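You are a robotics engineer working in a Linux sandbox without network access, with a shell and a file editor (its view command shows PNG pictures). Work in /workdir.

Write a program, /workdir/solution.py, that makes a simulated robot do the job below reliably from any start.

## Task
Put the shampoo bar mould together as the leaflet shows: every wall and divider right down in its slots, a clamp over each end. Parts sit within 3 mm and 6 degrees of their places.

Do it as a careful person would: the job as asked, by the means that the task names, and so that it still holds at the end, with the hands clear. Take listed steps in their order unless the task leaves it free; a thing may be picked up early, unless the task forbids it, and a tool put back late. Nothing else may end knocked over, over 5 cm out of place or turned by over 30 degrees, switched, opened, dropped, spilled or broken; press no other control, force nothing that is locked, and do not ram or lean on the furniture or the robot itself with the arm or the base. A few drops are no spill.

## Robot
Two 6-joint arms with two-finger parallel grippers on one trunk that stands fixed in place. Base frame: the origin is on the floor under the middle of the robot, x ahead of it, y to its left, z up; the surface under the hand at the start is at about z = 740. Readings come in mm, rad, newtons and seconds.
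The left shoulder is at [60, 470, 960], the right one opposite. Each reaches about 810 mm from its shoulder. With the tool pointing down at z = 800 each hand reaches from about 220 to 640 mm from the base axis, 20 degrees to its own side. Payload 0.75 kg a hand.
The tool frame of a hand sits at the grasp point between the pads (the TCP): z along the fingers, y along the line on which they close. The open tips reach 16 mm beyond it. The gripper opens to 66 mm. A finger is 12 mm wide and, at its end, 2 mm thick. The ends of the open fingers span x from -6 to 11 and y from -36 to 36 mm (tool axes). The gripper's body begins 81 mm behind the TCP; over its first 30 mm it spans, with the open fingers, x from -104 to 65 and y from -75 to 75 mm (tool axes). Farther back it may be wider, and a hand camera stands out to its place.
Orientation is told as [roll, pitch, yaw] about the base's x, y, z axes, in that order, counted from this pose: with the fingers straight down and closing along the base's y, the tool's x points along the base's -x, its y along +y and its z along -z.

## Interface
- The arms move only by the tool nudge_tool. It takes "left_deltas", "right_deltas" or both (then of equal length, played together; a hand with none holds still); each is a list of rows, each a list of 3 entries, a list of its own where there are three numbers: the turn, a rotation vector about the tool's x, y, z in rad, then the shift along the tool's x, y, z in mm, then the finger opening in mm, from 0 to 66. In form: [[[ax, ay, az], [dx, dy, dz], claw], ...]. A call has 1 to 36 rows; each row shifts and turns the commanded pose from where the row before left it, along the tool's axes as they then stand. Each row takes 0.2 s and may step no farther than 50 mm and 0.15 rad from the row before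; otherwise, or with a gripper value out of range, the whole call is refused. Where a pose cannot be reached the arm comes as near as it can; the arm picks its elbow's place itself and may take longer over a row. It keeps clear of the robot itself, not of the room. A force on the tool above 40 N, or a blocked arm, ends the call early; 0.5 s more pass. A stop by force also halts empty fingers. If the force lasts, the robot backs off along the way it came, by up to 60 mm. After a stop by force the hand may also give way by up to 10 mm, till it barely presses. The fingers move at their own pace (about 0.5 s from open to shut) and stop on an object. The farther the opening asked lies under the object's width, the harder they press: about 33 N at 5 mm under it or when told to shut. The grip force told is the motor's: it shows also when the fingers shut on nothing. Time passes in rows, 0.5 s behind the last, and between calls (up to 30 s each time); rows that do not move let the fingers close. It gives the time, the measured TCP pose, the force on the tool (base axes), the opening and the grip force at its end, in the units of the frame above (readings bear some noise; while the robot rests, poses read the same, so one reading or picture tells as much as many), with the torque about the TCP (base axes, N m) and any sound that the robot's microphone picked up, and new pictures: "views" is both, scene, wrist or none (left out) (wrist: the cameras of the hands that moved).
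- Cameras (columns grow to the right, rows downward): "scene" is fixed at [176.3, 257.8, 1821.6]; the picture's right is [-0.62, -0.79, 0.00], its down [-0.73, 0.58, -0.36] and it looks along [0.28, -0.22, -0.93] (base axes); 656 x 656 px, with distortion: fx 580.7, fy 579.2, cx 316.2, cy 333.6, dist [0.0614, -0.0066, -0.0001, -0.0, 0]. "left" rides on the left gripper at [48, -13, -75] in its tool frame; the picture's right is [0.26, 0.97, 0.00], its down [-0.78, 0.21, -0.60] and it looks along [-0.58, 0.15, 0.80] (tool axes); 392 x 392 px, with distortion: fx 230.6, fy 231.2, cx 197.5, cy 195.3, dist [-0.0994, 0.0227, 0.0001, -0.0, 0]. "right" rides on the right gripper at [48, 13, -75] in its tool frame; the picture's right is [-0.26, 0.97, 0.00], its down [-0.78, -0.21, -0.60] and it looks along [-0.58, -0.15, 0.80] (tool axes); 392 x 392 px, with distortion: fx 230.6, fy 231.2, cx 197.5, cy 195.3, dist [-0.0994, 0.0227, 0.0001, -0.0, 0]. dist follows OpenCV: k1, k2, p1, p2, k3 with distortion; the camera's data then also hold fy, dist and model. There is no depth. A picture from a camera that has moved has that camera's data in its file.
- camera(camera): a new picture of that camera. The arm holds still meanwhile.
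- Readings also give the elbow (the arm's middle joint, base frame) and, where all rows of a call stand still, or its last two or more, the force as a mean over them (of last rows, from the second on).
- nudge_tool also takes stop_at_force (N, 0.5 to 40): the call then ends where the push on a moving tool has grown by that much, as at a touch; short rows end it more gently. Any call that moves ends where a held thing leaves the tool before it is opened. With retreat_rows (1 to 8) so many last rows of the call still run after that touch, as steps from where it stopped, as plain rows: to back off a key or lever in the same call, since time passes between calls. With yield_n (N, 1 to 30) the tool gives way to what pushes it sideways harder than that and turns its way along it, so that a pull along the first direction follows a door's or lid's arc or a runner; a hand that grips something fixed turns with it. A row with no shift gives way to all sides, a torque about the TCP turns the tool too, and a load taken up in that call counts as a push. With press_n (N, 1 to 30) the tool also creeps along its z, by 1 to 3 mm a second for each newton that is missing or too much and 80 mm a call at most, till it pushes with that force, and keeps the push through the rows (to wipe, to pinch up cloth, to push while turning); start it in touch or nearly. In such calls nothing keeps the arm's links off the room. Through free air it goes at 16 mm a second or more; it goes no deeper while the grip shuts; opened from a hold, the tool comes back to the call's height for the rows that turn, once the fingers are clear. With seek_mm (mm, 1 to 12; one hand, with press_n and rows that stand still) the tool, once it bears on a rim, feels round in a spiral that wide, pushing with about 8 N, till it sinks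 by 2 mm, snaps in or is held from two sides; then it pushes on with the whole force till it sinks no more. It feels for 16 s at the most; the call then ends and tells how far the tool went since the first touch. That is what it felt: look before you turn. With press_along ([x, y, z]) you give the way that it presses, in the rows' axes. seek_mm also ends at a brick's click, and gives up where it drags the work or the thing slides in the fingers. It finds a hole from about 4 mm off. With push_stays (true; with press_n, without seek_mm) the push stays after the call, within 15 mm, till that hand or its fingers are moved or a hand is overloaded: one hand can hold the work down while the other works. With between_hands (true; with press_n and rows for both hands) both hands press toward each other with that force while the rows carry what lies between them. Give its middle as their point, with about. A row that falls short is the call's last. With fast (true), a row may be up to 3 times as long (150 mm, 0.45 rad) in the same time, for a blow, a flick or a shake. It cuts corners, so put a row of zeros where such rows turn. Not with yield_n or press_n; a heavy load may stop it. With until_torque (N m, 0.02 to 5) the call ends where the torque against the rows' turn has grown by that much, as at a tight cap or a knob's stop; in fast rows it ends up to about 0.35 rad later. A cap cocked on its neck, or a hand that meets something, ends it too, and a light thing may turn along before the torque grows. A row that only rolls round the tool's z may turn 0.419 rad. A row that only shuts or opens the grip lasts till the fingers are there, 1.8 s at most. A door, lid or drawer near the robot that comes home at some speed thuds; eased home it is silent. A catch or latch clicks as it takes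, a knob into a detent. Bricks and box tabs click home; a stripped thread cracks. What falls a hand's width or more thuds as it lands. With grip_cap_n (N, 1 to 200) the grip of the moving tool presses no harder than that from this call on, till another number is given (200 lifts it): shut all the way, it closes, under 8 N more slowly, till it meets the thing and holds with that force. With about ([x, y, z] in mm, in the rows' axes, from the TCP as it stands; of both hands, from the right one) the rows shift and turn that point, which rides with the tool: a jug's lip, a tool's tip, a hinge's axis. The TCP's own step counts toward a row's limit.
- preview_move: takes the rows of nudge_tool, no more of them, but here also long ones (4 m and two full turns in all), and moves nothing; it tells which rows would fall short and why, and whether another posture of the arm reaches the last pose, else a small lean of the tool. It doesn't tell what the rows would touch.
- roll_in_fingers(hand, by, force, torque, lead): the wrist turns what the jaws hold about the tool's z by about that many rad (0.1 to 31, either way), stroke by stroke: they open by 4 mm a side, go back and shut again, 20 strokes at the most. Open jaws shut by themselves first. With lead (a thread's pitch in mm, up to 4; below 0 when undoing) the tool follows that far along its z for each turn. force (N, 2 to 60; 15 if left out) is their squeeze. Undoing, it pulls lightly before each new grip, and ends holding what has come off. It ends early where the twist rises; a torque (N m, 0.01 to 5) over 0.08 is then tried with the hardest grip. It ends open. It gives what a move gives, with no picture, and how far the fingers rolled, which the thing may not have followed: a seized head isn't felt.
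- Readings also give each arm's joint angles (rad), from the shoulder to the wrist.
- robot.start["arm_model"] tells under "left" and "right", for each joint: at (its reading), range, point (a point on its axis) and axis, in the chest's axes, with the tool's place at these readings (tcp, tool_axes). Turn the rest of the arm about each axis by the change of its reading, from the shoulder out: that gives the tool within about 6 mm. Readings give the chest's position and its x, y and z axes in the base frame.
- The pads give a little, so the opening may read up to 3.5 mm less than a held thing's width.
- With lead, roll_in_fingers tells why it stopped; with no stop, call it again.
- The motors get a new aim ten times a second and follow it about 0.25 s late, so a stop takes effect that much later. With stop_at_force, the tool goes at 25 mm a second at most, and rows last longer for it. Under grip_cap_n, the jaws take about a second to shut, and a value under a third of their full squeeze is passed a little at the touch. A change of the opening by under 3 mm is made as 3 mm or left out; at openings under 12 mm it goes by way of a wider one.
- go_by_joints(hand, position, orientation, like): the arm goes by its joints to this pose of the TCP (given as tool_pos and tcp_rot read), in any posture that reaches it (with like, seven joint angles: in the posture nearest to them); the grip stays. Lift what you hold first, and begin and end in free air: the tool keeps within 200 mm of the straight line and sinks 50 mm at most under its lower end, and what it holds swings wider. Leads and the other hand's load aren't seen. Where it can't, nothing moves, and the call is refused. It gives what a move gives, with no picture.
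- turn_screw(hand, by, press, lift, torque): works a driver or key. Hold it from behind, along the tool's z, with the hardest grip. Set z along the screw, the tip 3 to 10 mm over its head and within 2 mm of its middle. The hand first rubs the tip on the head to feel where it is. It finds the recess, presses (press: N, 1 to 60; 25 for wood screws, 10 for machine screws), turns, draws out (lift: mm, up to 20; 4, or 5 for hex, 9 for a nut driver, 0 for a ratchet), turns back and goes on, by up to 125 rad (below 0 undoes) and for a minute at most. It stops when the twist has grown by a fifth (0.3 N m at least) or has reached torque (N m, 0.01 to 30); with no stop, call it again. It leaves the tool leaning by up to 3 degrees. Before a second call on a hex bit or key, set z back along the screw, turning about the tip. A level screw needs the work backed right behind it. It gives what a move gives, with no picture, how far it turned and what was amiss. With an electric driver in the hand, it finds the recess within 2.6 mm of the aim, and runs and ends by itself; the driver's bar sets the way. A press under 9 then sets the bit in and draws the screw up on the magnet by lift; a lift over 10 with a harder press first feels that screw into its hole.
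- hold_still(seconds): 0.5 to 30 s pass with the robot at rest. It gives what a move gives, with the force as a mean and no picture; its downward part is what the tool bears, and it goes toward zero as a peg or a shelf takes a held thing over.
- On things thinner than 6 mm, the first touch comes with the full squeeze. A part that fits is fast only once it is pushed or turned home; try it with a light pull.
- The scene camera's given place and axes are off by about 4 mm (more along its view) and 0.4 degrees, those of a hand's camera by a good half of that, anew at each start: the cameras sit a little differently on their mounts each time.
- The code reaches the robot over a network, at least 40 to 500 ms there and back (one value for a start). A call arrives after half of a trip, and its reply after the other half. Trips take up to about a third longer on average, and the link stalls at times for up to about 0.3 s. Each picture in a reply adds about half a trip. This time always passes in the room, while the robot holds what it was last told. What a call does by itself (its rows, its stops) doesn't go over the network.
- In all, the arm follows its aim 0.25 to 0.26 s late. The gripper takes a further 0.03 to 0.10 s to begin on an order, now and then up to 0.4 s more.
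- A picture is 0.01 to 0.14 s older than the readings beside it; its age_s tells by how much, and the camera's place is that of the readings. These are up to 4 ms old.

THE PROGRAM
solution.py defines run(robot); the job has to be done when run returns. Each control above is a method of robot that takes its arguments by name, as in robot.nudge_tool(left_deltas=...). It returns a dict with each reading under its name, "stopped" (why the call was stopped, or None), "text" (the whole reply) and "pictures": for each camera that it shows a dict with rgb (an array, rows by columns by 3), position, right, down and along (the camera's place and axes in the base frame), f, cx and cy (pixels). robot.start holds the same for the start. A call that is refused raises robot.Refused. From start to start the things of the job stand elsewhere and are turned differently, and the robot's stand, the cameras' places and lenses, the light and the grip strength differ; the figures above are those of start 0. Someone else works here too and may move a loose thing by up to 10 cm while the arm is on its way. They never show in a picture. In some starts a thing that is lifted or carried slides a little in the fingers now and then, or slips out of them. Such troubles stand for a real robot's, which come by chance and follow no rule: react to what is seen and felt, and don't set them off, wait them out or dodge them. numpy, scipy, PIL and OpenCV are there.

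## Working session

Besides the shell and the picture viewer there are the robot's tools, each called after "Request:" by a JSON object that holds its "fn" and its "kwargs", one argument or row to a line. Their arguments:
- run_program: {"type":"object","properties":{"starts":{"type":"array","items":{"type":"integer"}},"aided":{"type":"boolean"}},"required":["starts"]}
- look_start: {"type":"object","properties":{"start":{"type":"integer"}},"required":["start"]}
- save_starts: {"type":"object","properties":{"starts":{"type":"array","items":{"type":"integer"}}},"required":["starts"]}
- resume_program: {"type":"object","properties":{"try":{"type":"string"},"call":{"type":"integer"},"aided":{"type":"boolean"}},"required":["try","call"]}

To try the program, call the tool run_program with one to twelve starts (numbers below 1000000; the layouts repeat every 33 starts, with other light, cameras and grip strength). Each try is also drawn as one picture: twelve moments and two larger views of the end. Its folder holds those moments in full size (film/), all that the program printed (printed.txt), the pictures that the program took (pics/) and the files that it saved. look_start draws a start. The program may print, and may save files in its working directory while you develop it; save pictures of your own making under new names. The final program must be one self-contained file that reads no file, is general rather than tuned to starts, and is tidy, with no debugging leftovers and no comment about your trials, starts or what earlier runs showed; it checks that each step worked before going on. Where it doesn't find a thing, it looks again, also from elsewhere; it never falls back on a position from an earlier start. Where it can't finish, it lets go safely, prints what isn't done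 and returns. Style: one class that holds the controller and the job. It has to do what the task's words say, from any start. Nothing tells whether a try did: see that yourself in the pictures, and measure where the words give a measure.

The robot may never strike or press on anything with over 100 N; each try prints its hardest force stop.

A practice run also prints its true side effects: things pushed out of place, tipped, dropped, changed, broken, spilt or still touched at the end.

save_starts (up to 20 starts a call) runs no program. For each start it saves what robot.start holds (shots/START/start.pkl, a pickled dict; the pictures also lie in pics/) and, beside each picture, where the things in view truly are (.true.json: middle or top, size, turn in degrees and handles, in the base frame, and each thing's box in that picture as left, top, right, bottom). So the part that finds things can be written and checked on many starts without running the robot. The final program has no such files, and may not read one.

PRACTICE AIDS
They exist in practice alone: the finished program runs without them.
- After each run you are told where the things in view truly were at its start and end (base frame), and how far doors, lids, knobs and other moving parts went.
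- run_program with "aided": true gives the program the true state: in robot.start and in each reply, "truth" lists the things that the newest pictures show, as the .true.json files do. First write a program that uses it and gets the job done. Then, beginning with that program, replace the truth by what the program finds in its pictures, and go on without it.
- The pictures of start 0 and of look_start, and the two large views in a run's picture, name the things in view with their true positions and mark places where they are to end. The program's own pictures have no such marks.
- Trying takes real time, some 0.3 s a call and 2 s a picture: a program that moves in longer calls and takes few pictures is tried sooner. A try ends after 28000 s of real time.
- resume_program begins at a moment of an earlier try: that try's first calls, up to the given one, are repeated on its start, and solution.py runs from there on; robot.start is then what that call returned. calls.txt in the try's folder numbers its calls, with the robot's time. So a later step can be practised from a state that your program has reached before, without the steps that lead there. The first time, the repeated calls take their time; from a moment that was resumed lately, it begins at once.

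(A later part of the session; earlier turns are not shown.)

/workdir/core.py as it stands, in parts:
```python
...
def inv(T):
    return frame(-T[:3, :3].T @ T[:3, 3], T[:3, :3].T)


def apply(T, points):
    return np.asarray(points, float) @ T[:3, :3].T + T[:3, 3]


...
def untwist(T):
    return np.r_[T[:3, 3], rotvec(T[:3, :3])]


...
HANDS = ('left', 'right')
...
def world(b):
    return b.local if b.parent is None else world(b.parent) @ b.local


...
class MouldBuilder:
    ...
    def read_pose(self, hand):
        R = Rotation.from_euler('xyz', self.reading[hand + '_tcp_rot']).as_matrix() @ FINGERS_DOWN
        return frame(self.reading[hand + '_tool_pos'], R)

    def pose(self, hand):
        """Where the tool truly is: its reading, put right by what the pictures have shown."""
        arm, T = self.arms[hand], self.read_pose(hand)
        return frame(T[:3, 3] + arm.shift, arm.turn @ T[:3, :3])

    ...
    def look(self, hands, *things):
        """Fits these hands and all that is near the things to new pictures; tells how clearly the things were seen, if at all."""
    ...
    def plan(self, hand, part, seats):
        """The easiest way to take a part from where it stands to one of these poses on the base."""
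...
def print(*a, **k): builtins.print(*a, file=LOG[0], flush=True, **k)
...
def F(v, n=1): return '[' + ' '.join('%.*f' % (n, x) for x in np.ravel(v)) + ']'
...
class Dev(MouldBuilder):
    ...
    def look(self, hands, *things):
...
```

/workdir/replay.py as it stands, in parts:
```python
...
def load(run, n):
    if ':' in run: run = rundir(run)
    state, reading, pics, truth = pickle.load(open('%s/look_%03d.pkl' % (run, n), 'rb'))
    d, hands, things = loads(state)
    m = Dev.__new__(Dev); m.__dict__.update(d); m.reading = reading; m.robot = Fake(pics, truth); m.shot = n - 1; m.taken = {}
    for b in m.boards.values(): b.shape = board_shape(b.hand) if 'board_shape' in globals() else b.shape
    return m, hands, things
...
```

Request:
{"fn": "run_program", "kwargs": {
  "starts": [117,118,125,104,100,108],
  "aided": true
}}

```text
start 117: the program ran to its end; ended at 1615 s after 847 calls; force stops 1, the hardest at 52 N; side effects: none; picture: runs/029_start117/film.png
truly, at the start (base frame, mm): mould base middle [515.0, -44.0, 752.0], turned 28.0 degrees; mould side middle [504.0, 263.0, 780.0], turned -97.0 degrees; mould end middle [649.0, -268.0, 774.0], turned -89.0 degrees; mould clamp middle [374.0, -386.0, 763.0], turned -82.0 degrees; mould side middle [569.0, 256.0, 780.0], turned -97.0 degrees; mould end middle [652.0, -412.0, 774.0], turned -89.0 degrees; mould clamp middle [457.0, 379.0, 756.0], turned 119.0 degrees; long divider middle [639.0, 248.0, 774.0], turned -97.0 degrees; short divider middle [514.0, -270.0, 780.0], turned -89.0 degrees; short divider middle [517.0, -414.0, 780.0], turned -89.0 degrees; short divider middle [579.0, -269.0, 780.0], turned -89.0 degrees; short divider middle [582.0, -413.0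, 780.0], turned -89.0 degrees; parts board middle [551.0, -342.0, 759.0], turned -89.0 degrees; teal t-shirt middle [556.0, -618.0, 776.0], its own corners (two of the hem, then the upper outer ends) [[569.0, -700.0, 746.0], [552.0, -631.0, 745.0], [660.0, -571.0, 745.0], [481.0, -675.0, 745.0]], the middle of its top edge [581.0, -540.0, 750.0], 19% lying open; parts board middle [539.0, 259.0, 759.0], turned -97.0 degrees; laundry tub middle [565.0, -626.0, 782.0], turned -90.0 degrees
truly, at the end (base frame, mm): mould base middle [352.0, 0.0, 752.0], turned -47.0 degrees; mould side middle [393.0, 38.0, 783.0], turned 133.0 degrees; mould end middle [279.0, 76.0, 789.0], turned -137.0 degrees; mould clamp middle [424.0, -77.0, 810.0], turned 43.0 degrees; mould side middle [311.0, -39.0, 783.0], turned -47.0 degrees; mould end middle [423.0, -78.0, 789.0], turned 43.0 degrees; mould clamp middle [279.0, 76.0, 810.0], turned 43.0 degrees; long divider middle [352.0, -1.0, 789.0], turned -47.0 degrees; short divider middle [393.0, -45.0, 795.0], turned 43.0 degrees; short divider middle [365.0, -16.0, 795.0], turned 43.0 degrees; short divider middle [338.0, 13.0, 795.0], turned 43.0 degrees; short divider middle [311.0, 43.0, 795.0], turned 43.0 degrees

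start 118: the program ran to its end; ended at 1448 s after 807 calls; force stops 4, the hardest at 58 N; side effects: none; picture: runs/029_start118/film.png
truly, at the start (base frame, mm): mould base middle [491.0, -3.0, 752.0], turned 161.0 degrees; mould side middle [520.0, 275.0, 780.0], turned -90.0 degrees; mould end middle [655.0, -276.0, 774.0], turned -93.0 degrees; mould clamp middle [422.0, -321.0, 771.0], turned 46.0 degrees; mould side middle [585.0, 275.0, 780.0], turned -90.0 degrees; mould end middle [646.0, -420.0, 774.0], turned -93.0 degrees; mould clamp middle [438.0, 324.0, 773.0], turned -36.0 degrees; long divider middle [655.0, 275.0, 774.0], turned -90.0 degrees; short divider middle [520.0, -269.0, 780.0], turned -93.0 degrees; short divider middle [512.0, -413.0, 780.0], turned -93.0 degrees; short divider middle [585.0, -272.0, 780.0], turned -93.0 degrees; short divider middle [577.0, -416.0, 780.0], turned -93.0 degrees; parts board middle [551.0, -343.0, 759.0], turned -93.0 degrees; parts board middle [555.0, 275.0, 759.0], turned -90.0 degrees
truly, at the end (base frame, mm): mould base middle [349.0, -5.0, 752.0], turned 129.0 degrees; mould side middle [392.0, 30.0, 783.0], turned 129.0 degrees; mould end middle [282.0, 77.0, 789.0], turned -141.0 degrees; mould clamp middle [413.0, -86.0, 810.0], turned -142.0 degrees; mould side middle [305.0, -40.0, 783.0], turned -51.0 degrees; mould end middle [414.0, -87.0, 789.0], turned 39.0 degrees; mould clamp middle [278.0, 83.0, 810.0], turned 42.0 degrees; long divider middle [348.0, -5.0, 789.0], turned -51.0 degrees; short divider middle [385.0, -52.0, 795.0], turned 39.0 degrees; short divider middle [360.0, -20.0, 795.0], turned 39.0 degrees; short divider middle [335.0,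 11.0, 795.0], turned -141.0 degrees; short divider middle [310.0, 42.0, 795.0], turned 39.0 degrees

start 125: the program ran to its end; ended at 1292 s after 767 calls; force stops 0; side effects: none; picture: runs/029_start125/film.png
truly, at the start (base frame, mm): mould base middle [517.0, 31.0, 752.0], turned -7.0 degrees; mould side middle [515.0, 370.0, 780.0], turned -86.0 degrees; mould end middle [659.0, -177.0, 774.0], turned -90.0 degrees; mould clamp middle [364.0, -214.0, 763.0], turned -64.0 degrees; mould side middle [580.0, 375.0, 780.0], turned -86.0 degrees; mould end middle [660.0, -321.0, 774.0], turned -90.0 degrees; mould clamp middle [365.0, 415.0, 763.0], turned -89.0 degrees; long divider middle [650.0, 379.0, 774.0], turned -86.0 degrees; short divider middle [524.0, -178.0, 780.0], turned -90.0 degrees; short divider middle [525.0, -322.0, 780.0], turned -90.0 degrees; short divider middle [589.0, -177.0, 780.0], turned -90.0 degrees; short divider middle [590.0, -321.0, 780.0], turned -90.0 degrees; parts board middle [560.0, -250.0, 759.0], turned -90.0 degrees; parts board middle [550.0, 373.0, 759.0], turned -86.0 degrees
truly, at the end (base frame, mm): mould base middle [350.0, 42.0, 752.0], turned -49.0 degrees; mould side middle [392.0, 79.0, 783.0], turned 132.0 degrees; mould end middle [281.0, 121.0, 789.0], turned -139.0 degrees; mould clamp middle [419.0, -36.0, 810.0], turned -138.0 degrees; mould side middle [308.0, 5.0, 783.0], turned -49.0 degrees; mould end middle [420.0, -36.0, 789.0], turned 41.0 degrees; mould clamp middle [280.0, 121.0, 810.0], turned -138.0 degrees; long divider middle [351.0, 42.0, 789.0], turned -48.0 degrees; short divider middle [390.0, -3.0, 795.0], turned 41.0 degrees; short divider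 middle [364.0, 27.0, 795.0], turned 41.0 degrees; short divider middle [337.0, 57.0, 795.0], turned -139.0 degrees; short divider middle [311.0, 87.0, 795.0], turned 41.0 degrees

start 104: the program ran to its end; ended at 962 s after 601 calls; force stops 0; side effects: none; picture: runs/029_start104/film.png
truly, at the start (base frame, mm): mould base middle [589.0, 77.0, 752.0], turned -87.0 degrees; mould side middle [520.0, 375.0, 780.0], turned -90.0 degrees; mould end middle [655.0, -163.0, 774.0], turned -90.0 degrees; mould clamp middle [367.0, -219.0, 763.0], turned -70.0 degrees; mould side middle [585.0, 375.0, 780.0], turned -90.0 degrees; mould end middle [655.0, -307.0, 774.0], turned -90.0 degrees; mould clamp middle [355.0, 378.0, 763.0], turned 153.0 degrees; long divider middle [655.0, 375.0, 774.0], turned -90.0 degrees; short divider middle [520.0, -163.0, 780.0], turned -90.0 degrees; short divider middle [520.0, -307.0, 780.0], turned -90.0 degrees; short divider middle [585.0, -163.0, 780.0], turned -90.0 degrees; short divider middle [585.0, -307.0, 780.0], turned -90.0 degrees; parts board middle [555.0, -235.0, 759.0], turned -90.0 degrees; parts board middle [555.0, 375.0, 759.0], turned -90.0 degrees
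truly, at the end (base frame, mm): mould base middle [383.0, 57.0, 752.0], turned -62.0 degrees; mould side middle [433.0, 83.0, 783.0], turned 118.0 degrees; mould end middle [334.0, 150.0, 789.0], turned -152.0 degrees; mould clamp middle [432.0, -35.0, 810.0], turned -152.0 degrees; mould side middle [334.0, 31.0, 783.0], turned -62.0 degrees; mould end middle [433.0, -36.0, 789.0], turned 28.0 degrees; mould clamp middle [334.0, 150.0, 810.0], turned 28.0 degrees; long divider middle [383.0, 58.0, 789.0], turned -62.0 degrees; short divider middle [411.0, 4.0, 795.0], turned -152.0 degrees; short divider middle [392.0, 40.0, 795.0], turned 28.0 degrees; short divider middle [374.0, 75.0, 795.0], turned -152.0 degrees; short divider middle [355.0, 110.0, 795.0], turned 28.0 degrees

start 100: the program ran to its end; ended at 812 s after 525 calls; force stops 0; side effects: none; picture: runs/029_start100/film.png
truly, at the start (base frame, mm): mould base middle [528.0, 16.0, 752.0], turned 168.0 degrees; mould side middle [523.0, 293.0, 780.0], turned -91.0 degrees; mould end middle [655.0, -263.0, 774.0], turned -90.0 degrees; mould clamp middle [370.0, -315.0, 747.0], turned 112.0 degrees; mould side middle [588.0, 293.0, 780.0], turned -91.0 degrees; mould end middle [655.0, -407.0, 774.0], turned -90.0 degrees; mould clamp middle [392.0, 353.0, 767.0], turned -152.0 degrees; long divider middle [658.0, 292.0, 774.0], turned -91.0 degrees; short divider middle [520.0, -263.0, 780.0], turned -90.0 degrees; short divider middle [520.0, -407.0, 780.0], turned -90.0 degrees; short divider middle [585.0, -263.0, 780.0], turned -90.0 degrees; short divider middle [585.0, -407.0, 780.0], turned -90.0 degrees; parts board middle [555.0, -335.0, 759.0], turned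 -90.0 degrees
truly, at the end (base frame, mm): mould base middle [361.0, 9.0, 752.0], turned 132.0 degrees; mould side middle [403.0, 47.0, 783.0], turned 132.0 degrees; mould end middle [291.0, 88.0, 789.0], turned -138.0 degrees; mould clamp middle [252.0, -193.0, 747.0], turned 93.0 degrees; mould side middle [319.0, -28.0, 783.0], turned -48.0 degrees; mould end middle [430.0, -70.0, 789.0], turned 42.0 degrees; mould clamp middle [392.0, 353.0, 767.0], turned -152.0 degrees; long divider middle [361.0, 9.0, 789.0], turned -49.0 degrees; short divider middle [400.0, -36.0, 795.0], turned 42.0 degrees; short divider middle [374.0, -6.0, 795.0], turned 42.0 degrees; short divider middle [347.0, 24.0, 795.0], turned -139.0 degrees; short divider middle [321.0, 55.0, 795.0], turned 42.0 degrees

start 108: the program ran to its end; ended at 1511 s after 692 calls; force stops 0; side effects: none; picture: runs/029_start108/film.png
truly, at the start (base frame, mm): mould base middle [525.0, -39.0, 752.0], turned -167.0 degrees; mould side middle [490.0, 254.0, 780.0], turned -78.0 degrees; mould end middle [655.0, -261.0, 774.0], turned -91.0 degrees; mould clamp middle [409.0, -358.0, 754.0], turned 135.0 degrees; mould side middle [554.0, 267.0, 780.0], turned -78.0 degrees; mould end middle [652.0, -405.0, 774.0], turned -91.0 degrees; mould clamp middle [346.0, 276.0, 767.0], turned -35.0 degrees; long divider middle [622.0, 282.0, 774.0], turned -78.0 degrees; short divider middle [520.0, -258.0, 780.0], turned -91.0 degrees; short divider middle [517.0, -402.0, 780.0], turned -91.0 degrees; short divider middle [585.0, -259.0, 780.0], turned -91.0 degrees; short divider middle [582.0, -403.0, 780.0], turned -91.0 degrees; parts board middle [553.0, -331.0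, 759.0], turned -91.0 degrees; parts board middle [524.0, 261.0, 759.0], turned -78.0 degrees
truly, at the end (base frame, mm): mould base middle [342.0, 4.0, 752.0], turned 132.0 degrees; mould side middle [383.0, 42.0, 783.0], turned 132.0 degrees; mould end middle [272.0, 82.0, 789.0], turned -138.0 degrees; mould clamp middle [413.0, -73.0, 810.0], turned 42.0 degrees; mould side middle [301.0, -33.0, 783.0], turned -48.0 degrees; mould clamp middle [271.0, 81.0, 810.0], turned -137.0 degrees; long divider middle [342.0, 5.0, 789.0], turned -48.0 degrees; short divider middle [382.0, -40.0, 795.0], turned 42.0 degrees; short divider middle [355.0, -10.0, 795.0], turned 42.0 degrees; short divider middle [328.0, 19.0, 795.0], turned -138.0 degrees; short divider middle [302.0, 49.0, 795.0], turned 42.0 degrees
```

```bash
cd /workdir && for s in 117 118 100; do echo "## $s"; grep -E "!!|DROP|    K|== stand|centre|== end|Not done" runs/029_start$s/log.txt | sed 's/ #.*//' | cut -c1-130 | head -44; done
```

```text
## 117
    K6 at [441 330] [0.86 0.65] abs [1.6 -2.3 1.2] dyaw -0 tilt 90 up [-0.01 1.00 0.02] 4s
    K9 at [376 -381] [0.85] abs [2.4 0.3 -0.9] dyaw -1 tilt 0 up [-0.00 -0.00 1.00] 2s
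== DROP right [416 -75 854] on base [105 -6 114]
  !! SETBACK the clamp has slipped out of the fingers t 690.5 L 80 l w 65.9 z 942 r w 0.0 z 883
    K84 at [427 -153] [0.78 0.73] abs [1.3 0.1 -1.4] dyaw -0 tilt 15 up [-0.24 0.00 0.97] 30s
== DROP right [402 -91 882] on base [101 -26 142]
  !! SETBACK the right arm was stopped on its way t 776.3 L 86 l w 65.9 z 938 r w 0.0 z 906
    K90 at [363 -100] [0.89 0.64] abs [2.3 -3.1 -1.2] dyaw -0 tilt 90 up [0.02 1.00 -0.02] 7s
== stand up right
  centre2  near [-0.9 -0.3 -0.2] far [-0.9 -0.8 0.1] F [-4 -2 7]
== stand up left
  !! thud 1163.4
== DROP left [289 172 877] on base [-168 73 137]
  !! SETBACK the left arm was stopped on its way t 1165.0 L 110 l w 0.0 z 901 r w 65.9 z 1007
    K114 at [283 280] [0.86 0.70] abs [1.4 2.3 2.2] dyaw -1 tilt 90 up [-0.04 1.00 0.07] 3s
== stand up left
  !! stop left [293 260 764] t 1256.6 ): the force on the tool passed its limit at 52 N  []
  !! thud 1352.7
== DROP left [285 234 875] on base [-218 110 135]
  !! SETBACK the left arm was stopped on its way t 1354.3 L 121 l w 0.0 z 901 r w 65.9 z 1002
    K125 at [309 303] [0.81 0.74] abs [0.8 1.9 5.2] dyaw 2 tilt 90 up [-0.10 0.99 -0.10] 4s
== stand up left
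  centre3  near [-0.1 -0.9 5.0] far [-0.1 -0.2 5.5] F [-3 4 21]
== end t 1614.5 fitted 11
## 118
    K6 at [472 290] [0.87 0.53] abs [0.1 -1.5 0.9] dyaw 1 tilt 11 up [-0.14 -0.08 0.99] 11s
    K9 at [437 -317] [0.84 0.31] abs [1.4 4.7 -2.4] dyaw -1 tilt 10 up [0.12 -0.10 0.99] 3s
  !! stop left [385 48 815] t 151.3 ): the force on the tool passed its limit at 40 N  []
  !! SETBACK the side wall is not seen in the fingers t 153.7 L 27 l w 11.2 z 827 r w 65.6 z 918
  !! SETBACK the side wall is not seen in the fingers t 184.4 L 31 l w 11.2 z 885 r w 65.6 z 919
  !! thud 757.0
== DROP right [416 -229 879] on base [224 -92 139]
  !! SETBACK the right arm was stopped on its way t 758.5 L 90 l w 65.6 z 978 r w 0.0 z 901
    K94 at [422 -244] [0.76 0.75] abs [-2.6 3.4 2.2] dyaw 0 tilt 0 up [-0.02 0.00 1.00] 26s
== DROP right [449 -193 876] on base [216 -41 136]
  !! SETBACK the right arm was stopped on its way t 847.9 L 97 l w 65.6 z 981 r w 0.0 z 900
    K101 at [488 -160] [0.80 0.74] abs [-0.7 4.3 3.6] dyaw -0 tilt 90 up [-0.11 0.99 0.07] 6s
== stand up right
  centre1  near [-1.0 0.2 3.7] far [-0.9 0.8 -0.9] F [-7 -7 2]
== DROP left [298 111 880] on base [-113 24 140]
  !! SETBACK the left arm was stopped on its way t 1092.8 L 116 l w 0.0 z 904 r w 65.9 z 974
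    K120 at [283 177] [0.88 0.63] abs [-1.0 2.7 -0.6] dyaw 1 tilt 90 up [0.01 0.98 0.19] 5s
== stand up left
  !! stop left [317 259 762] t 1184.9 ): the force on the tool passed its limit at 58 N  []
  !! thud 1280.3
== DROP left [306 210 876] on base [-193 100 136]
  !! SETBACK the left arm was stopped on its way t 1281.9 L 127 l w 0.0 z 903 r w 65.9 z 996
    K131 at [306 204] [0.83 0.64] abs [0.4 4.1 1.1] dyaw 1 tilt 0 up [0.01 -0.02 1.00] 2s
  !! NOT down 14s near [-0.0 -6.1 11.7] far [-0.0 -8.3 13.1] F [2 1 16]
  !! stop left [284 78 831] t 1395.6 ): the force on the tool passed its limit at 40 N  []
  !! stop left [285 76 832] t 1432.5 ): the force on the tool passed its limit at 47 N  []
  centre3  near [0.4 -2.6 12.5] far [0.4 -3.9 13.3] F [-1 3 4]
== end t 1448.1 fitted 11
## 100
    K6 at [397 347] [0.82 0.28] abs [1.8 -3.0 2.8] dyaw -0 tilt 4 up [0.06 -0.01 1.00] 2s
    K9 at [358 -299] [0.85 0.70] abs [5.3 -2.8 -0.6] dyaw -0 tilt 90 up [0.01 1.00 0.02] 5s
  !! NOT IN1 long near [-1.3 -0.3 49.8] far [-1.3 -1.3 49.9] F [-3 5 10]
== stand up right
  !! thud 672.3
== DROP right [298 -204 866] on base [112 -194 126]
  !! SETBACK the right arm was stopped on its way t 673.7 L 83 l w 65.7 z 944 r w 0.0 z 889
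    K87 at [260 -171] [0.83 0.66] abs [5.5 -4.5 5.2] dyaw -0 tilt 90 up [0.07 0.99 -0.08] 5s
== stand up right
  !! SETBACK the clamp is out of reach t 711.4 L 88 l w 65.7 z 964 r w 65.9 z 887
== stand up right
  !! SETBACK the clamp is out of reach t 725.0 L 90 l w 65.7 z 964 r w 65.9 z 885
== stand up right
  !! SETBACK the clamp is out of reach t 738.4 L 92 l w 65.7 z 964 r w 65.9 z 888
== stand up right
  !! SETBACK the clamp is out of reach t 752.0 L 94 l w 65.7 z 963 r w 65.9 z 885
== stand up right
  !! SETBACK the clamp is out of reach t 765.3 L 96 l w 65.7 z 963 r w 65.9 z 886
== stand up right
  !! SETBACK the clamp is out of reach t 778.7 L 98 l w 65.7 z 963 r w 65.9 z 886
== stand up right
  !! SETBACK the clamp is out of reach t 792.3 L 100 l w 65.7 z 963 r w 65.9 z 886
== stand up right
  !! SETBACK the clamp is out of reach t 806.0 L 102 l w 65.7 z 963 r w 65.9 z 887
Not done, as the clamp is out of reach: clamp, clamp
== end t 811.7 fitted 9
```

```bash
cd /workdir && sed -n '/K131/,$p' runs/029_start118/log.txt | cut -c1-230; echo; sed -n '/L22 /,/L36 /p' runs/029_start118/log.txt | cut -c1-200
```

```text
    K131 at [306 204] [0.83 0.64] abs [0.4 4.1 1.1] dyaw 1 tilt 0 up [0.01 -0.02 1.00] 2s
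== pick left clamp [303 207 764] t 1308.6
    L132 base 0.94 abs [1.1 4.1] yaw -52 true 129 # *base 82/86 clamp 86/105 clamp 15/16 side 157/167 side 167/183 long 162/174 end 59/61 short 76/79 short 72/76 short 64/64 short 65/68 0.5s right jump [1.3 -7.8 0.1] [-0.1 0.1 0.4
    L133 clamp 0.85 abs [6.2 4.8 -3.0] dyaw 0 tilt 0 # base 108/109 *clamp 194/223 end 13/14 0.2s left jump [1.8 1.1 8.8] [1.5 0.9 0.4] q [0.92 0.00 2.38 -0.18 0.44 0.62]
  plan cost 0.19 tilt 0 lean -12 tips [0 0 8] w 11.8 # q [0.94 0.48 1.73 0.35 0.86 -1.70]
    L134 clamp 0.86 rel [2.3 -0.1 0.6] # base 158/164 *clamp 166/189 clamp 24/27 side 275/285 side 246/266 long 242/272 end 102/107 short 105/108 short 139/145 short 197/202 short 167/193 1.2s right jump [-0.0 -0.4 0.1] [0.0 -0.1 
    L135 clamp 0.81 rel [2.5 -0.3 -0.2] # base 136/140 *clamp 156/188 clamp 10/12 side 197/207 side 211/231 long 265/289 end 54/69 short 83/86 short 110/115 short 138/142 short 195/205 0.8s right jump [0.2 -0.1 -0.0] [0.1 0.1 0.0]
    L136 clamp 0.81 rel [1.4 -0.8 -0.5] # base 113/115 *clamp 156/188 clamp 10/12 side 169/183 side 157/172 long 235/275 end 26/27 short 74/77 short 77/81 short 108/112 short 166/194 0.5s right jump [-0.0 -0.0 0.2] [0.0 -0.0 0.1] 
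  in1 clamp near [-0.5 -0.8 16.7] far [-0.3 0.3 24.2] F [1 -2 3] # slip [7.1 0.2 14.8 -0.9 -2.2 0.2]
    L137 clamp 0.88 rel [1.1 -0.4 -0.6] # base 120/121 *clamp 168/187 clamp 8/10 side 151/167 side 157/170 long 218/245 end 36/40 short 72/74 short 74/77 short 104/106 short 151/189 0.5s right jump [-0.2 0.6 -0.5] [-0.1 -0.1 0.0] 
  !! NOT down 14s near [-0.0 -6.1 11.7] far [-0.0 -8.3 13.1] F [2 1 16] # slip [7.4 0.4 15.3 -0.8 -2.1 0.2]
    L138 clamp 0.78 rel [2.5 -0.3 -0.6] # base 151/152 *clamp 145/181 clamp 9/11 side 212/222 side 184/197 long 263/289 end 44/53 short 67/71 short 106/108 short 127/129 short 198/205 0.5s right jump [-0.1 0.1 0.3] [-0.1 -0.1 0.0]
    L139 clamp 0.84 rel [1.9 -0.7 -0.7] # base 111/114 *clamp 161/187 clamp 8/10 side 162/182 side 158/167 long 235/269 end 26/27 short 70/71 short 74/78 short 104/106 short 164/190 0.5s right jump [0.0 -0.1 -0.2] [-0.0 -0.0 0.1] 
  in1 clamp near [-0.5 -0.6 14.3] far [-0.3 -0.6 22.2] F [1 -0 3] # slip [7.0 0.1 15.0 -1.1 -2.1 0.2]
  !! stop left [284 78 831] t 1395.6 ): the force on the tool passed its limit at 40 N  []
    L140 clamp 0.88 rel [1.8 0.1 -1.5] # base 109/114 *clamp 173/188 clamp 7/8 side 140/159 side 165/172 long 213/247 end 14/41 short 71/72 short 87/89 short 95/97 short 147/182 0.5s right jump [-0.3 0.4 -0.3] [0.0 -0.1 0.1] q [1.
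  down 14s near [0.3 -1.5 11.1] far [0.3 -2.7 11.8] F [-0 7 18] # slip [7.1 0.3 15.1 -1.0 -1.9 0.0]
    L141 clamp 0.89 rel [1.7 0.0 -1.4] # base 112/114 *clamp 172/189 clamp 7/8 side 141/160 side 164/171 long 211/248 end 14/17 short 70/72 short 86/88 short 95/97 short 153/183 0.5s right jump [-0.0 0.1 -0.2] [-0.0 -0.0 0.0] q [1
    L142 clamp 0.89 rel [2.6 0.3 -0.6] # base 126/126 *clamp 171/187 clamp 7/9 side 140/160 side 161/167 long 218/243 end 36/41 short 67/69 short 85/88 short 98/102 short 155/191 0.5s right jump [-0.0 -0.0 0.2] [-0.0 0.0 -0.1] q [
    L143 clamp 0.87 rel [2.0 0.3 -0.7] # base 120/121 *clamp 166/186 clamp 8/9 side 139/159 side 159/165 long 219/248 end 40/42 short 66/68 short 86/90 short 97/99 short 156/183 0.5s right jump [0.0 0.1 0.2] [0.1 0.0 -0.0] q [1.23
  !! stop left [285 76 832] t 1432.5 ): the force on the tool passed its limit at 47 N  []
  centre3  near [0.4 -2.6 12.5] far [0.4 -3.9 13.3] F [-1 3 4] # slip [7.6 0.4 15.6 -1.1 -2.4 -0.0]
    L144 clamp 0.84 rel [1.9 -0.2 -0.3] # base 140/146 *clamp 294/347 clamp 9/10 side 182/195 side 199/210 long 234/274 end 6/10 short 72/75 short 81/83 short 94/96 short 159/183 1.0s right jump [0.4 -0.8 -0.0] [0.1 0.1 -0.1] q [1
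  sits [0.5 -0.1 0.1 0.5 -0.2 -0.7]
== end t 1448.1 fitted 11

    L22 side 0.96 abs [0.9 2.3 0.0] dyaw 1 tilt 0 # board 180/240 clamp 76/86 *side 221/226 side 161/172 long 92/104 0.3s left jump [0.7 1.0 2.6] [0.2 -0.3 0.9] q [0.56 0.76 1.05 -0.21 1.47 2.21]
  plan cost 0.10 tilt 0 lean -18 tips [0 0 12] w 11.2 # q [0.91 0.61 1.59 0.06 0.57 -0.02]
    L23 side 0.85 rel [0.3 -0.5 0.7] # base 657/681 *side 466/545 0.3s right jump [-0.2 -0.1 0.0] [-0.0 -0.1 0.0] q [1.05 0.17 1.98 -0.07 0.37 0.16] left jump [-5.0 9.7 -4.2] [0.4 -0.3 -1.7] q [0.91 0
    L24 side 0.87 rel [0.2 -0.7 -0.5] # base 479/540 *side 523/594 0.3s right jump [-0.1 -0.3 -0.3] [0.1 -0.0 -0.0] q [1.05 0.17 1.98 -0.07 0.37 0.16] left jump [-0.5 0.3 -1.2] [-0.0 0.6 -0.5] q [0.91
    L25 side 0.87 rel [0.0 -0.7 0.1] # base 285/322 *side 483/547 0.2s right jump [0.3 0.2 0.0] [0.0 -0.0 0.1] q [1.05 0.17 1.98 -0.07 0.37 0.16] left jump [0.0 -0.1 0.7] [-0.2 -0.1 -0.0] q [0.92 0.59
  !! stop left [385 48 815] t 151.3 ): the force on the tool passed its limit at 40 N  []
    L26 FAIL side 0.00 rel [-5.8 -1.4 -32.1] # base 416/455 *side 181/573 3.8s right jump [0.0 0.0 0.0] [0.0 0.0 0.0] q [1.05 0.17 1.98 -0.08 0.37 0.16] left jump [0.0 0.0 0.0] [0.0 0.0 0.0] q [0.91 0
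    L27 base 0.96 abs [-1.4 9.6] yaw -51 true 129 # *base 264/270 side 145/478 0.1s right jump [-0.3 -0.2 0.4] [-0.1 0.1 0.1] q [1.05 0.17 1.98 -0.08 0.37 0.16]
  !! SETBACK the side wall is not seen in the fingers t 153.7 L 27 l w 11.2 z 827 r w 65.6 z 918
    C28 scene base [0.95 0.60] abs [2.6 2.7] yaw -51 true 129
    L29 base 0.92 abs [-0.8 8.0] yaw -51 true 129 # *base 411/441 0.1s right jump [0.3 -0.4 0.2] [-0.0 0.1 -0.0] q [1.03 0.15 2.01 -0.05 0.35 0.13]
    L30 FAIL side 0.00 rel [-4.0 -1.6 -30.8] # base 622/655 *side 138/525 3.2s right jump [0.0 0.0 0.0] [0.0 0.0 0.0] q [1.03 0.15 2.01 -0.05 0.35 0.13] left jump [0.0 0.0 0.0] [0.0 0.0 0.0] q [0.91 0
    L31 base 0.96 abs [-0.8 8.2] yaw -51 true 129 # *base 388/399 side 113/419 0.1s right jump [0.1 -0.1 0.0] [0.0 -0.1 -0.0] q [1.03 0.15 2.01 -0.05 0.35 0.13]
  !! SETBACK the side wall is not seen in the fingers t 184.4 L 31 l w 11.2 z 885 r w 65.6 z 919
    C32 scene base [0.95 0.63] abs [2.6 2.8] yaw -51 true 129
    L33 base 0.97 abs [-0.1 8.4] yaw -51 true 129 # *base 377/384 0.1s right jump [0.1 -0.2 -0.4] [-0.1 -0.1 -0.0] q [1.03 0.15 2.01 -0.08 0.34 0.17]
    L34 side 0.76 rel [-0.2 -1.0 0.5] # base 601/630 *side 427/557 2.2s right jump [-0.4 -0.3 -0.2] [0.1 -0.2 -0.0] q [1.03 0.15 2.01 -0.08 0.34 0.17] left jump [-0.1 4.4 -1.3] [-0.1 0.5 0.2] q [0.90 
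    L35 side 0.74 rel [-0.2 -0.4 0.2] # base 346/352 *side 396/534 3.1s right jump [-0.1 0.0 0.3] [-0.0 -0.0 0.0] q [1.03 0.15 2.01 -0.08 0.34 0.17] left jump [0.3 0.3 1.4] [-0.3 -0.4 -0.3] q [0.92 0.
    L36 side 0.78 rel [-0.3 -1.1 -0.5] # base 175/190 *side 373/475 0.2s right jump [0.1 0.1 -0.1] [0.0 -0.1 0.0] q [1.03 0.15 2.01 -0.08 0.34 0.17] left jump [0.0 -0.2 -0.6] [-0.1 0.4 -0.2] q [0.91 0
```

```bash
cd /workdir && cat replay.py; sed -n '/K125/,$p' runs/029_start117/log.txt | sed 's/ #.*//' | cut -c1-150
```

```text
"""replay saved looks offline: python replay.py run:start n1 n2 ... -> v/m.png"""
import sys, pickle, glob, cv2, numpy as np
import core
from core import *
class Fake:
    def __init__(s, pics, truth): s.pics, s.truth = pics, truth
    def camera(s, camera):
        p = s.pics[camera]
        return {'pictures': {camera: {**p, 'rgb': cv2.imdecode(p['rgb'], 1)}}, 'truth': s.truth}
def load(run, n):
    if ':' in run: run = rundir(run)
    state, reading, pics, truth = pickle.load(open('%s/look_%03d.pkl' % (run, n), 'rb'))
    d, hands, things = loads(state)
    m = Dev.__new__(Dev); m.__dict__.update(d); m.reading = reading; m.robot = Fake(pics, truth); m.shot = n - 1; m.taken = {}
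    for b in m.boards.values(): b.shape = board_shape(b.hand) if 'board_shape' in globals() else b.shape
    return m, hands, things
def grid(ims, cols):
    while len(ims) % cols: ims.append(np.zeros_like(ims[0]))
    return np.vstack([np.hstack(ims[i:i + cols]) for i in range(0, len(ims), cols)])
def rundir(a): return 'runs/%03d_start%s' % (int(a.split(':')[0]), a.split(':')[1])
def crop(v, near, focus, text, size=400, edges=True, margin=14):
    P = pixels(v, apply(world(focus), focus.shape.points)); n = v.mask.shape[0]
    P = P[(P > 0).all(1) & (P < n).all(1)]
    c, r = ((P.min(0) + P.max(0)) / 2, max(np.ptp(P, axis=0).max() / 2 + margin, 30)) if len(P) and margin else (np.full(2, n / 2), n / 2)
    sc = size / (2 * r)
    M = np.array([[sc, 0, size / 2 - sc * c[0]], [0, sc, size / 2 - sc * c[1]]])
    im = cv2.warpAffine(v.picture['rgb'][..., ::-1].copy(), M, (size, size), flags=cv2.INTER_CUBIC)
    e = visible_edges(v, near)
    if edges and len(e.X) > 2:
        o, s = match_edges(v, e, 3)
        for u, h in zip(e.uv * sc + M[:, 2], ((np.abs(o) < 1.3) & (s > .15)).any(1)):
            im[int(round(u[1])):int(round(u[1])) + 2, int(round(u[0])):int(round(u[0])) + 2] = (0, 255, 0) if h else (0, 0, 255)
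    cv2.putText(im, text, (4, 14), 0, 0.45, (0, 255, 255), 1)
    return im
if __name__ == '__main__':
    # tokens: run:start ; n[l|r][z = zoom on the focus][p = plain, no edges][c = candidates]
    ims = []
    for a in sys.argv[1:]:
        if ':' in a: run = a; continue
        m, hands, things = load(run, int(a.rstrip('lrzpc')))
        if 'c' in a:
            f = m.candidates(m.picture(hands[0]), things[0]); things[0].local, things[0].found = f[0][1], True
        elif hands != ['scene']: m.look(hands, *things)
        for h in hands:
            if ('l' in a or 'r' in a) and h[0] not in a: continue
            ims.append(crop(m.picture(h), m.bodies() + m.tools(), things[0], a, edges='p' not in a, margin=14 * ('z' in a)))
    cv2.imwrite('v/m.png', grid(ims, min(3, len(ims))))
    K125 at [309 303] [0.81 0.74] abs [0.8 1.9 5.2] dyaw 2 tilt 90 up [-0.10 0.99 -0.10] 4s
== stand up left
    L126 clamp 0.90 abs [2.2 0.6 3.3] dyaw 1 tilt 90
    L127 clamp 0.78 abs [-1.8 -0.1 2.9] dyaw 1 tilt 90
    L128 clamp 0.91 abs [-0.6 3.1 2.5] dyaw -0 tilt 90
    L129 clamp 0.85 abs [-0.6 3.0 2.6] dyaw -0 tilt 90
    L130 clamp 0.94 abs [1.4 0.0 -4.1] dyaw 0 tilt 0
== pick left clamp [286 237 759] t 1512.6
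    L131 base 0.95 abs [-0.5 -2.1] yaw -47 true -47
    L132 clamp 0.88 abs [1.8 0.0 -3.8] dyaw 0 tilt 0
  plan cost 0.19 tilt 0 lean -12 tips [0 0 8] w 12.9
    L133 clamp 0.90 rel [3.1 -0.7 -0.7]
    L134 clamp 0.89 rel [2.7 -1.2 -1.5]
    L135 clamp 0.91 rel [2.0 -0.7 -1.2]
  in1 clamp near [-1.7 0.7 14.4] far [-1.5 0.3 21.6] F [0 -1 4]
    L136 clamp 0.91 rel [1.9 -0.2 -1.3]
  down 14s near [0.1 -1.5 5.6] far [0.1 -1.6 5.9] F [-7 16 14]
    L137 clamp 0.91 rel [1.9 -0.2 -1.3]
    L138 clamp 0.93 rel [1.6 0.1 -1.7]
    L139 clamp 0.90 rel [2.0 0.5 -1.7]
  centre3  near [-0.1 -0.9 5.0] far [-0.1 -0.2 5.5] F [-3 4 21]
    L140 clamp 0.91 rel [-0.2 0.2 0.8]
  sits [-2.3 0.5 1.1 -2.3 1.0 0.5]
== end t 1614.5 fitted 11
```

```bash
cd /workdir && cat > t27.py <<'E'
import sys
from replay import *
run=sys.argv[1]
for n in sys.argv[2:]:
    m,hands,things=load(run,int(n))
    p=things[0]
    for h in HANDS:
        a=m.arms[h]
        if a.held is not None: print(n,h,'before',F(untwist(a.plan.grip@a.held.local)*[1,1,1,57,57,57]),'w',m.reading[h+'_width'],F(m.pose(h)[:3,3]))
    m.look(hands,*things)
    for h in HANDS:
        a=m.arms[h]
        if a.held is not None: print(n,h,'after',F(untwist(a.plan.grip@a.held.local)*[1,1,1,57,57,57]))
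E
python t27.py 29:118 134 135 | cut -c1-150; python t27.py 29:117 133 136| cut -c1-150; python t27.py 29:118 25 26 30 34 | cut -c1-150; python replay.py 29:118 133 134 144 26l > /dev/null; grep -n "" runs/029_start118/calls.txt | awk -F'[ :]+' '1' | sed -n '700,745p' | cut -c1-120
```

```text
134 left before [0.8 -0.0 -0.1 -0.0 -0.2 0.0] w 11.8 [294.2 87.4 889.8]
    L134 clamp 0.86 rel [2.3 -0.1 0.6] # base 158/164 *clamp 166/189 clamp 24/27 side 275/285 side 246/266 long 242/272 end 102/107 short 105/108 shor
134 left after [8.1 0.4 15.1 -0.2 -2.1 0.6]
135 left before [8.1 0.4 15.1 -0.2 -2.1 0.6] w 11.8 [287.6 84.0 861.0]
    L135 clamp 0.81 rel [2.5 -0.3 -0.2] # base 136/140 *clamp 156/188 clamp 10/12 side 197/207 side 211/231 long 265/289 end 54/69 short 83/86 short 1
135 left after [7.7 0.3 15.1 -0.6 -2.2 0.6]
133 left before [-0.7 -0.0 -0.3 -0.0 0.2 0.0] w 12.9 [271.8 66.2 891.7]
    L133 clamp 0.90 rel [3.1 -0.7 -0.7] # base 197/206 *clamp 184/199 clamp 63/71 side 236/243 side 177/192 long 295/310 end 24/29 end 10/11 short 68/
133 left after [-6.9 -0.1 8.7 0.3 1.2 -0.1]
136 left before [-7.1 0.0 8.8 0.9 1.1 -0.1] w 12.9 [284.6 77.3 831.7]
    L136 clamp 0.91 rel [1.9 -0.2 -1.3] # base 179/182 *clamp 176/189 clamp 58/68 side 121/127 side 160/171 long 248/285 end 1/8 end 8/10 short 66/68 
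136 left after [-7.6 -0.0 9.2 1.2 1.1 -0.1]
25 left before [0.4 0.1 -1.3 -0.1 -0.3 -0.0] w 11.2 [385.3 47.9 815.8]
    L25 side 0.87 rel [0.0 -0.7 0.1] # base 285/322 *side 483/547 0.2s right jump [0.3 0.2 0.0] [0.0 -0.0 0.1] q [1.05 0.17 1.98 -0.07 0.37 0.16] left
25 left after [0.3 -0.1 -1.5 -0.4 -0.5 -0.2]
26 left before [0.3 -0.1 -1.5 -0.4 -0.5 -0.2] w 11.2 [388.5 43.8 826.6]
    L26 FAIL side 0.00 rel [-5.8 -1.4 -32.1] # base 416/455 *side 181/573 4.0s right jump [0.0 0.0 0.0] [0.0 0.0 0.0] q [1.05 0.17 1.98 -0.08 0.37 0.1
26 left after [0.3 -0.1 -1.5 -0.4 -0.5 -0.2]
30 left before [-0.1 -1.0 0.1 -0.5 1.7 -0.4] w 11.2 [390.8 40.6 885.5]
    L30 FAIL side 0.00 rel [-4.0 -1.6 -30.8] # base 622/655 *side 138/525 4.2s right jump [0.0 0.0 0.0] [0.0 0.0 0.0] q [1.03 0.15 2.01 -0.05 0.35 0.1
30 left after [-0.1 -1.0 0.1 -0.5 1.7 -0.4]
34 left before [-1.6 -0.7 -1.1 -0.6 7.8 -0.3] w 11.2 [391.3 39.3 884.3]
    L34 side 0.76 rel [-0.2 -1.0 0.5] # base 601/630 *side 427/557 2.6s right jump [-0.4 -0.3 -0.2] [0.1 -0.2 -0.0] q [1.03 0.15 2.01 -0.08 0.34 0.17]
34 left after [0.9 0.3 33.2 0.4 15.8 -0.3]
700:700 1283.2 s nudge_tool
701:701 1284.3 s nudge_tool
702:702 1285.2 s go_by_joints
703:703 1286.1 s nudge_tool
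704:704 1289.5 s nudge_tool
705:705 1290.4 s nudge_tool
706:706 1293.7 s nudge_tool
707:707 1294.8 s nudge_tool
708:708 1295.0 s camera
709:709 1303.3 s nudge_tool
710:710 1304.5 s nudge_tool
711:711 1304.7 s camera
712:712 1305.3 s camera
713:713 1307.5 s nudge_tool
714:714 1308.6 s nudge_tool
715:715 1308.9 s camera
716:716 1309.4 s camera
717:717 1314.1 s nudge_tool
718:718 1315.6 s nudge_tool
719:719 1318.9 s nudge_tool
720:720 1319.8 s nudge_tool
721:721 1320.0 s camera
722:722 1320.8 s camera
723:723 1322.8 s nudge_tool
724:724 1325.5 s nudge_tool
725:725 1327.2 s nudge_tool
726:726 1328.9 s nudge_tool
727:727 1330.2 s nudge_tool
728:728 1332.3 s nudge_tool
729:729 1339.3 s nudge_tool
730:730 1340.2 s nudge_tool
731:731 1340.4 s camera
732:732 1340.7 s camera
733:733 1343.9 s nudge_tool
734:734 1344.1 s camera
735:735 1344.5 s camera
736:736 1347.5 s nudge_tool
737:737 1349.2 s nudge_tool
738:738 1350.9 s nudge_tool
739:739 1352.6 s nudge_tool
740:740 1354.3 s nudge_tool
741:741 1355.5 s nudge_tool
742:742 1355.7 s camera
743:743 1355.9 s camera
744:744 1358.2 s nudge_tool
745:745 1359.9 s nudge_tool
```

View /workdir/v/m.png

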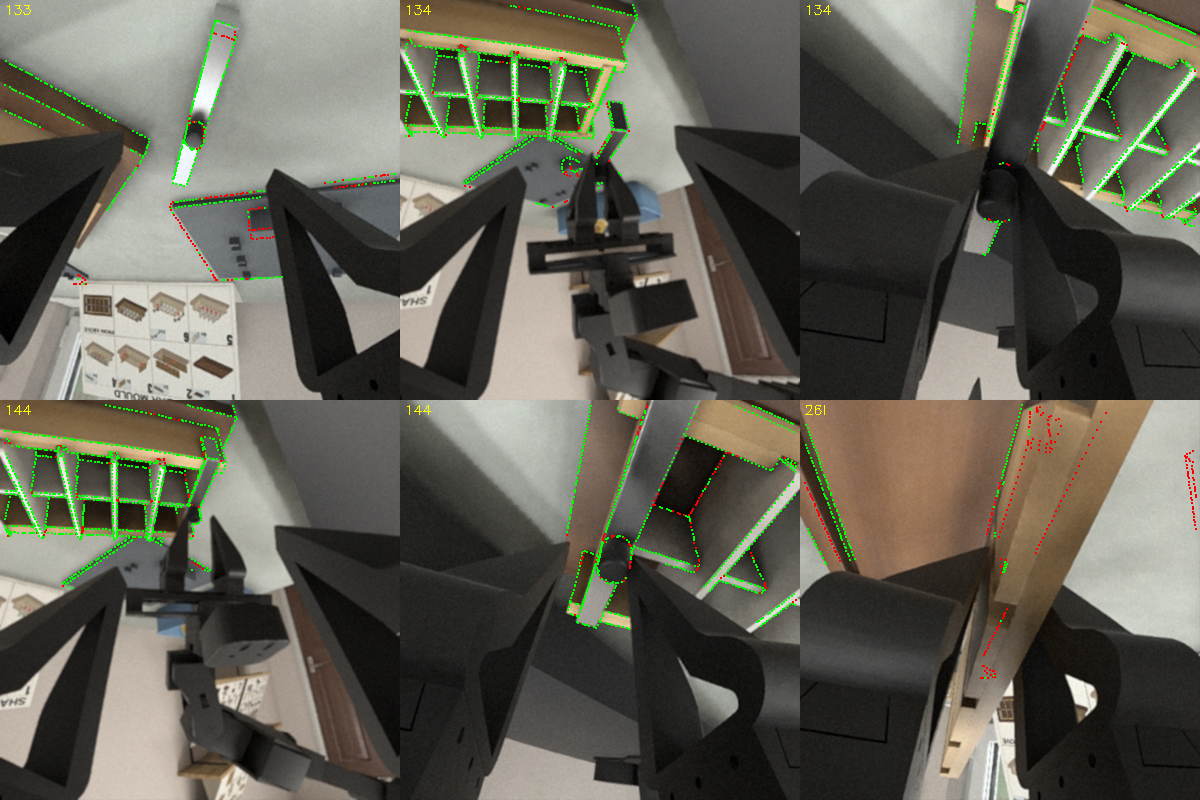

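```bash
cd /workdir && cat > t28.py <<'E'
from replay import *
for n in (141,142,143,144):
    m,hands,things=load('29:118',n)
    m.look(hands,*things)
    p=things[0]
    a=m.arms['left']
    print(n,'tips in seat',F(apply(inv(world(m.base)@a.plan.seat)@m.pose('left'),(0,0,16))),'cmd-read',F((a.command-m.read_pose('left'))[:3,3]),'w',m.reading['left_width'],'F',m.reading['left_contact_force'], 't',m.reading['time_s'])
    print([ (t['name'],t['centre'],t['yaw']) for t in m.truths if t['name']=='mould clamp'][:2])
E
python t28.py | grep -v '   L' | cut -c1-200; tail -22 runs/029_start118/calls.txt; ls runs/029_start118/film
```

```text
141 tips in seat [-7.0 -2.3 5.1] cmd-read [-4.3 -3.1 -9.1] w 11.8 F [-0.2, 6.9, 18.4] t 1397.1
[('mould clamp', [415.0, -88.0, 810.0], -141.0), ('mould clamp', [284.0, 75.0, 823.0], 40.0)]
142 tips in seat [-6.1 -4.9 5.8] cmd-read [-6.5 5.4 -19.3] w 11.8 F [-2.2, 6.7, 24.2] t 1410.1
[('mould clamp', [415.0, -87.0, 810.0], -141.0), ('mould clamp', [286.0, 73.0, 823.0], 40.0)]
143 tips in seat [-7.3 -3.4 5.6] cmd-read [-7.3 9.9 -29.6] w 11.8 F [-1.7, 5.9, 38.5] t 1421.5
[('mould clamp', [415.0, -87.0, 810.0], -141.0), ('mould clamp', [285.0, 74.0, 823.0], 39.0)]
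144 tips in seat [-4.5 5.7 17.4] cmd-read [2.2 -2.8 11.4] w 27.8 F [-0.1, -0.7, -7.1] t 1435.8
[('mould clamp', [413.0, -85.0, 810.0], -142.0), ('mould clamp', [283.0, 77.0, 810.0], 38.0)]
786 1414.5 s nudge_tool
787 1416.5 s nudge_tool
788 1418.3 s nudge_tool
789 1420.2 s nudge_tool
790 1421.5 s nudge_tool
791 1421.7 s camera
792 1422.0 s camera
793 1423.8 s nudge_tool
794 1425.9 s nudge_tool
795 1427.5 s nudge_tool
796 1429.4 s nudge_tool
797 1431.3 s nudge_tool
798 1432.5 s nudge_tool
799 1433.8 s nudge_tool
800 1435.8 s nudge_tool
801 1436.0 s camera
802 1436.2 s camera
803 1442.0 s nudge_tool
804 1443.0 s go_by_joints
805 1443.9 s nudge_tool
806 1447.2 s nudge_tool
807 1448.1 s nudge_tool
00_0s.png
01_56s.png
02_97s.png
03_171s.png
04_253s.png
05_359s.png
06_567s.png
07_745s.png
08_910s.png
09_1106s.png
10_1294s.png
11_1448s.png
```

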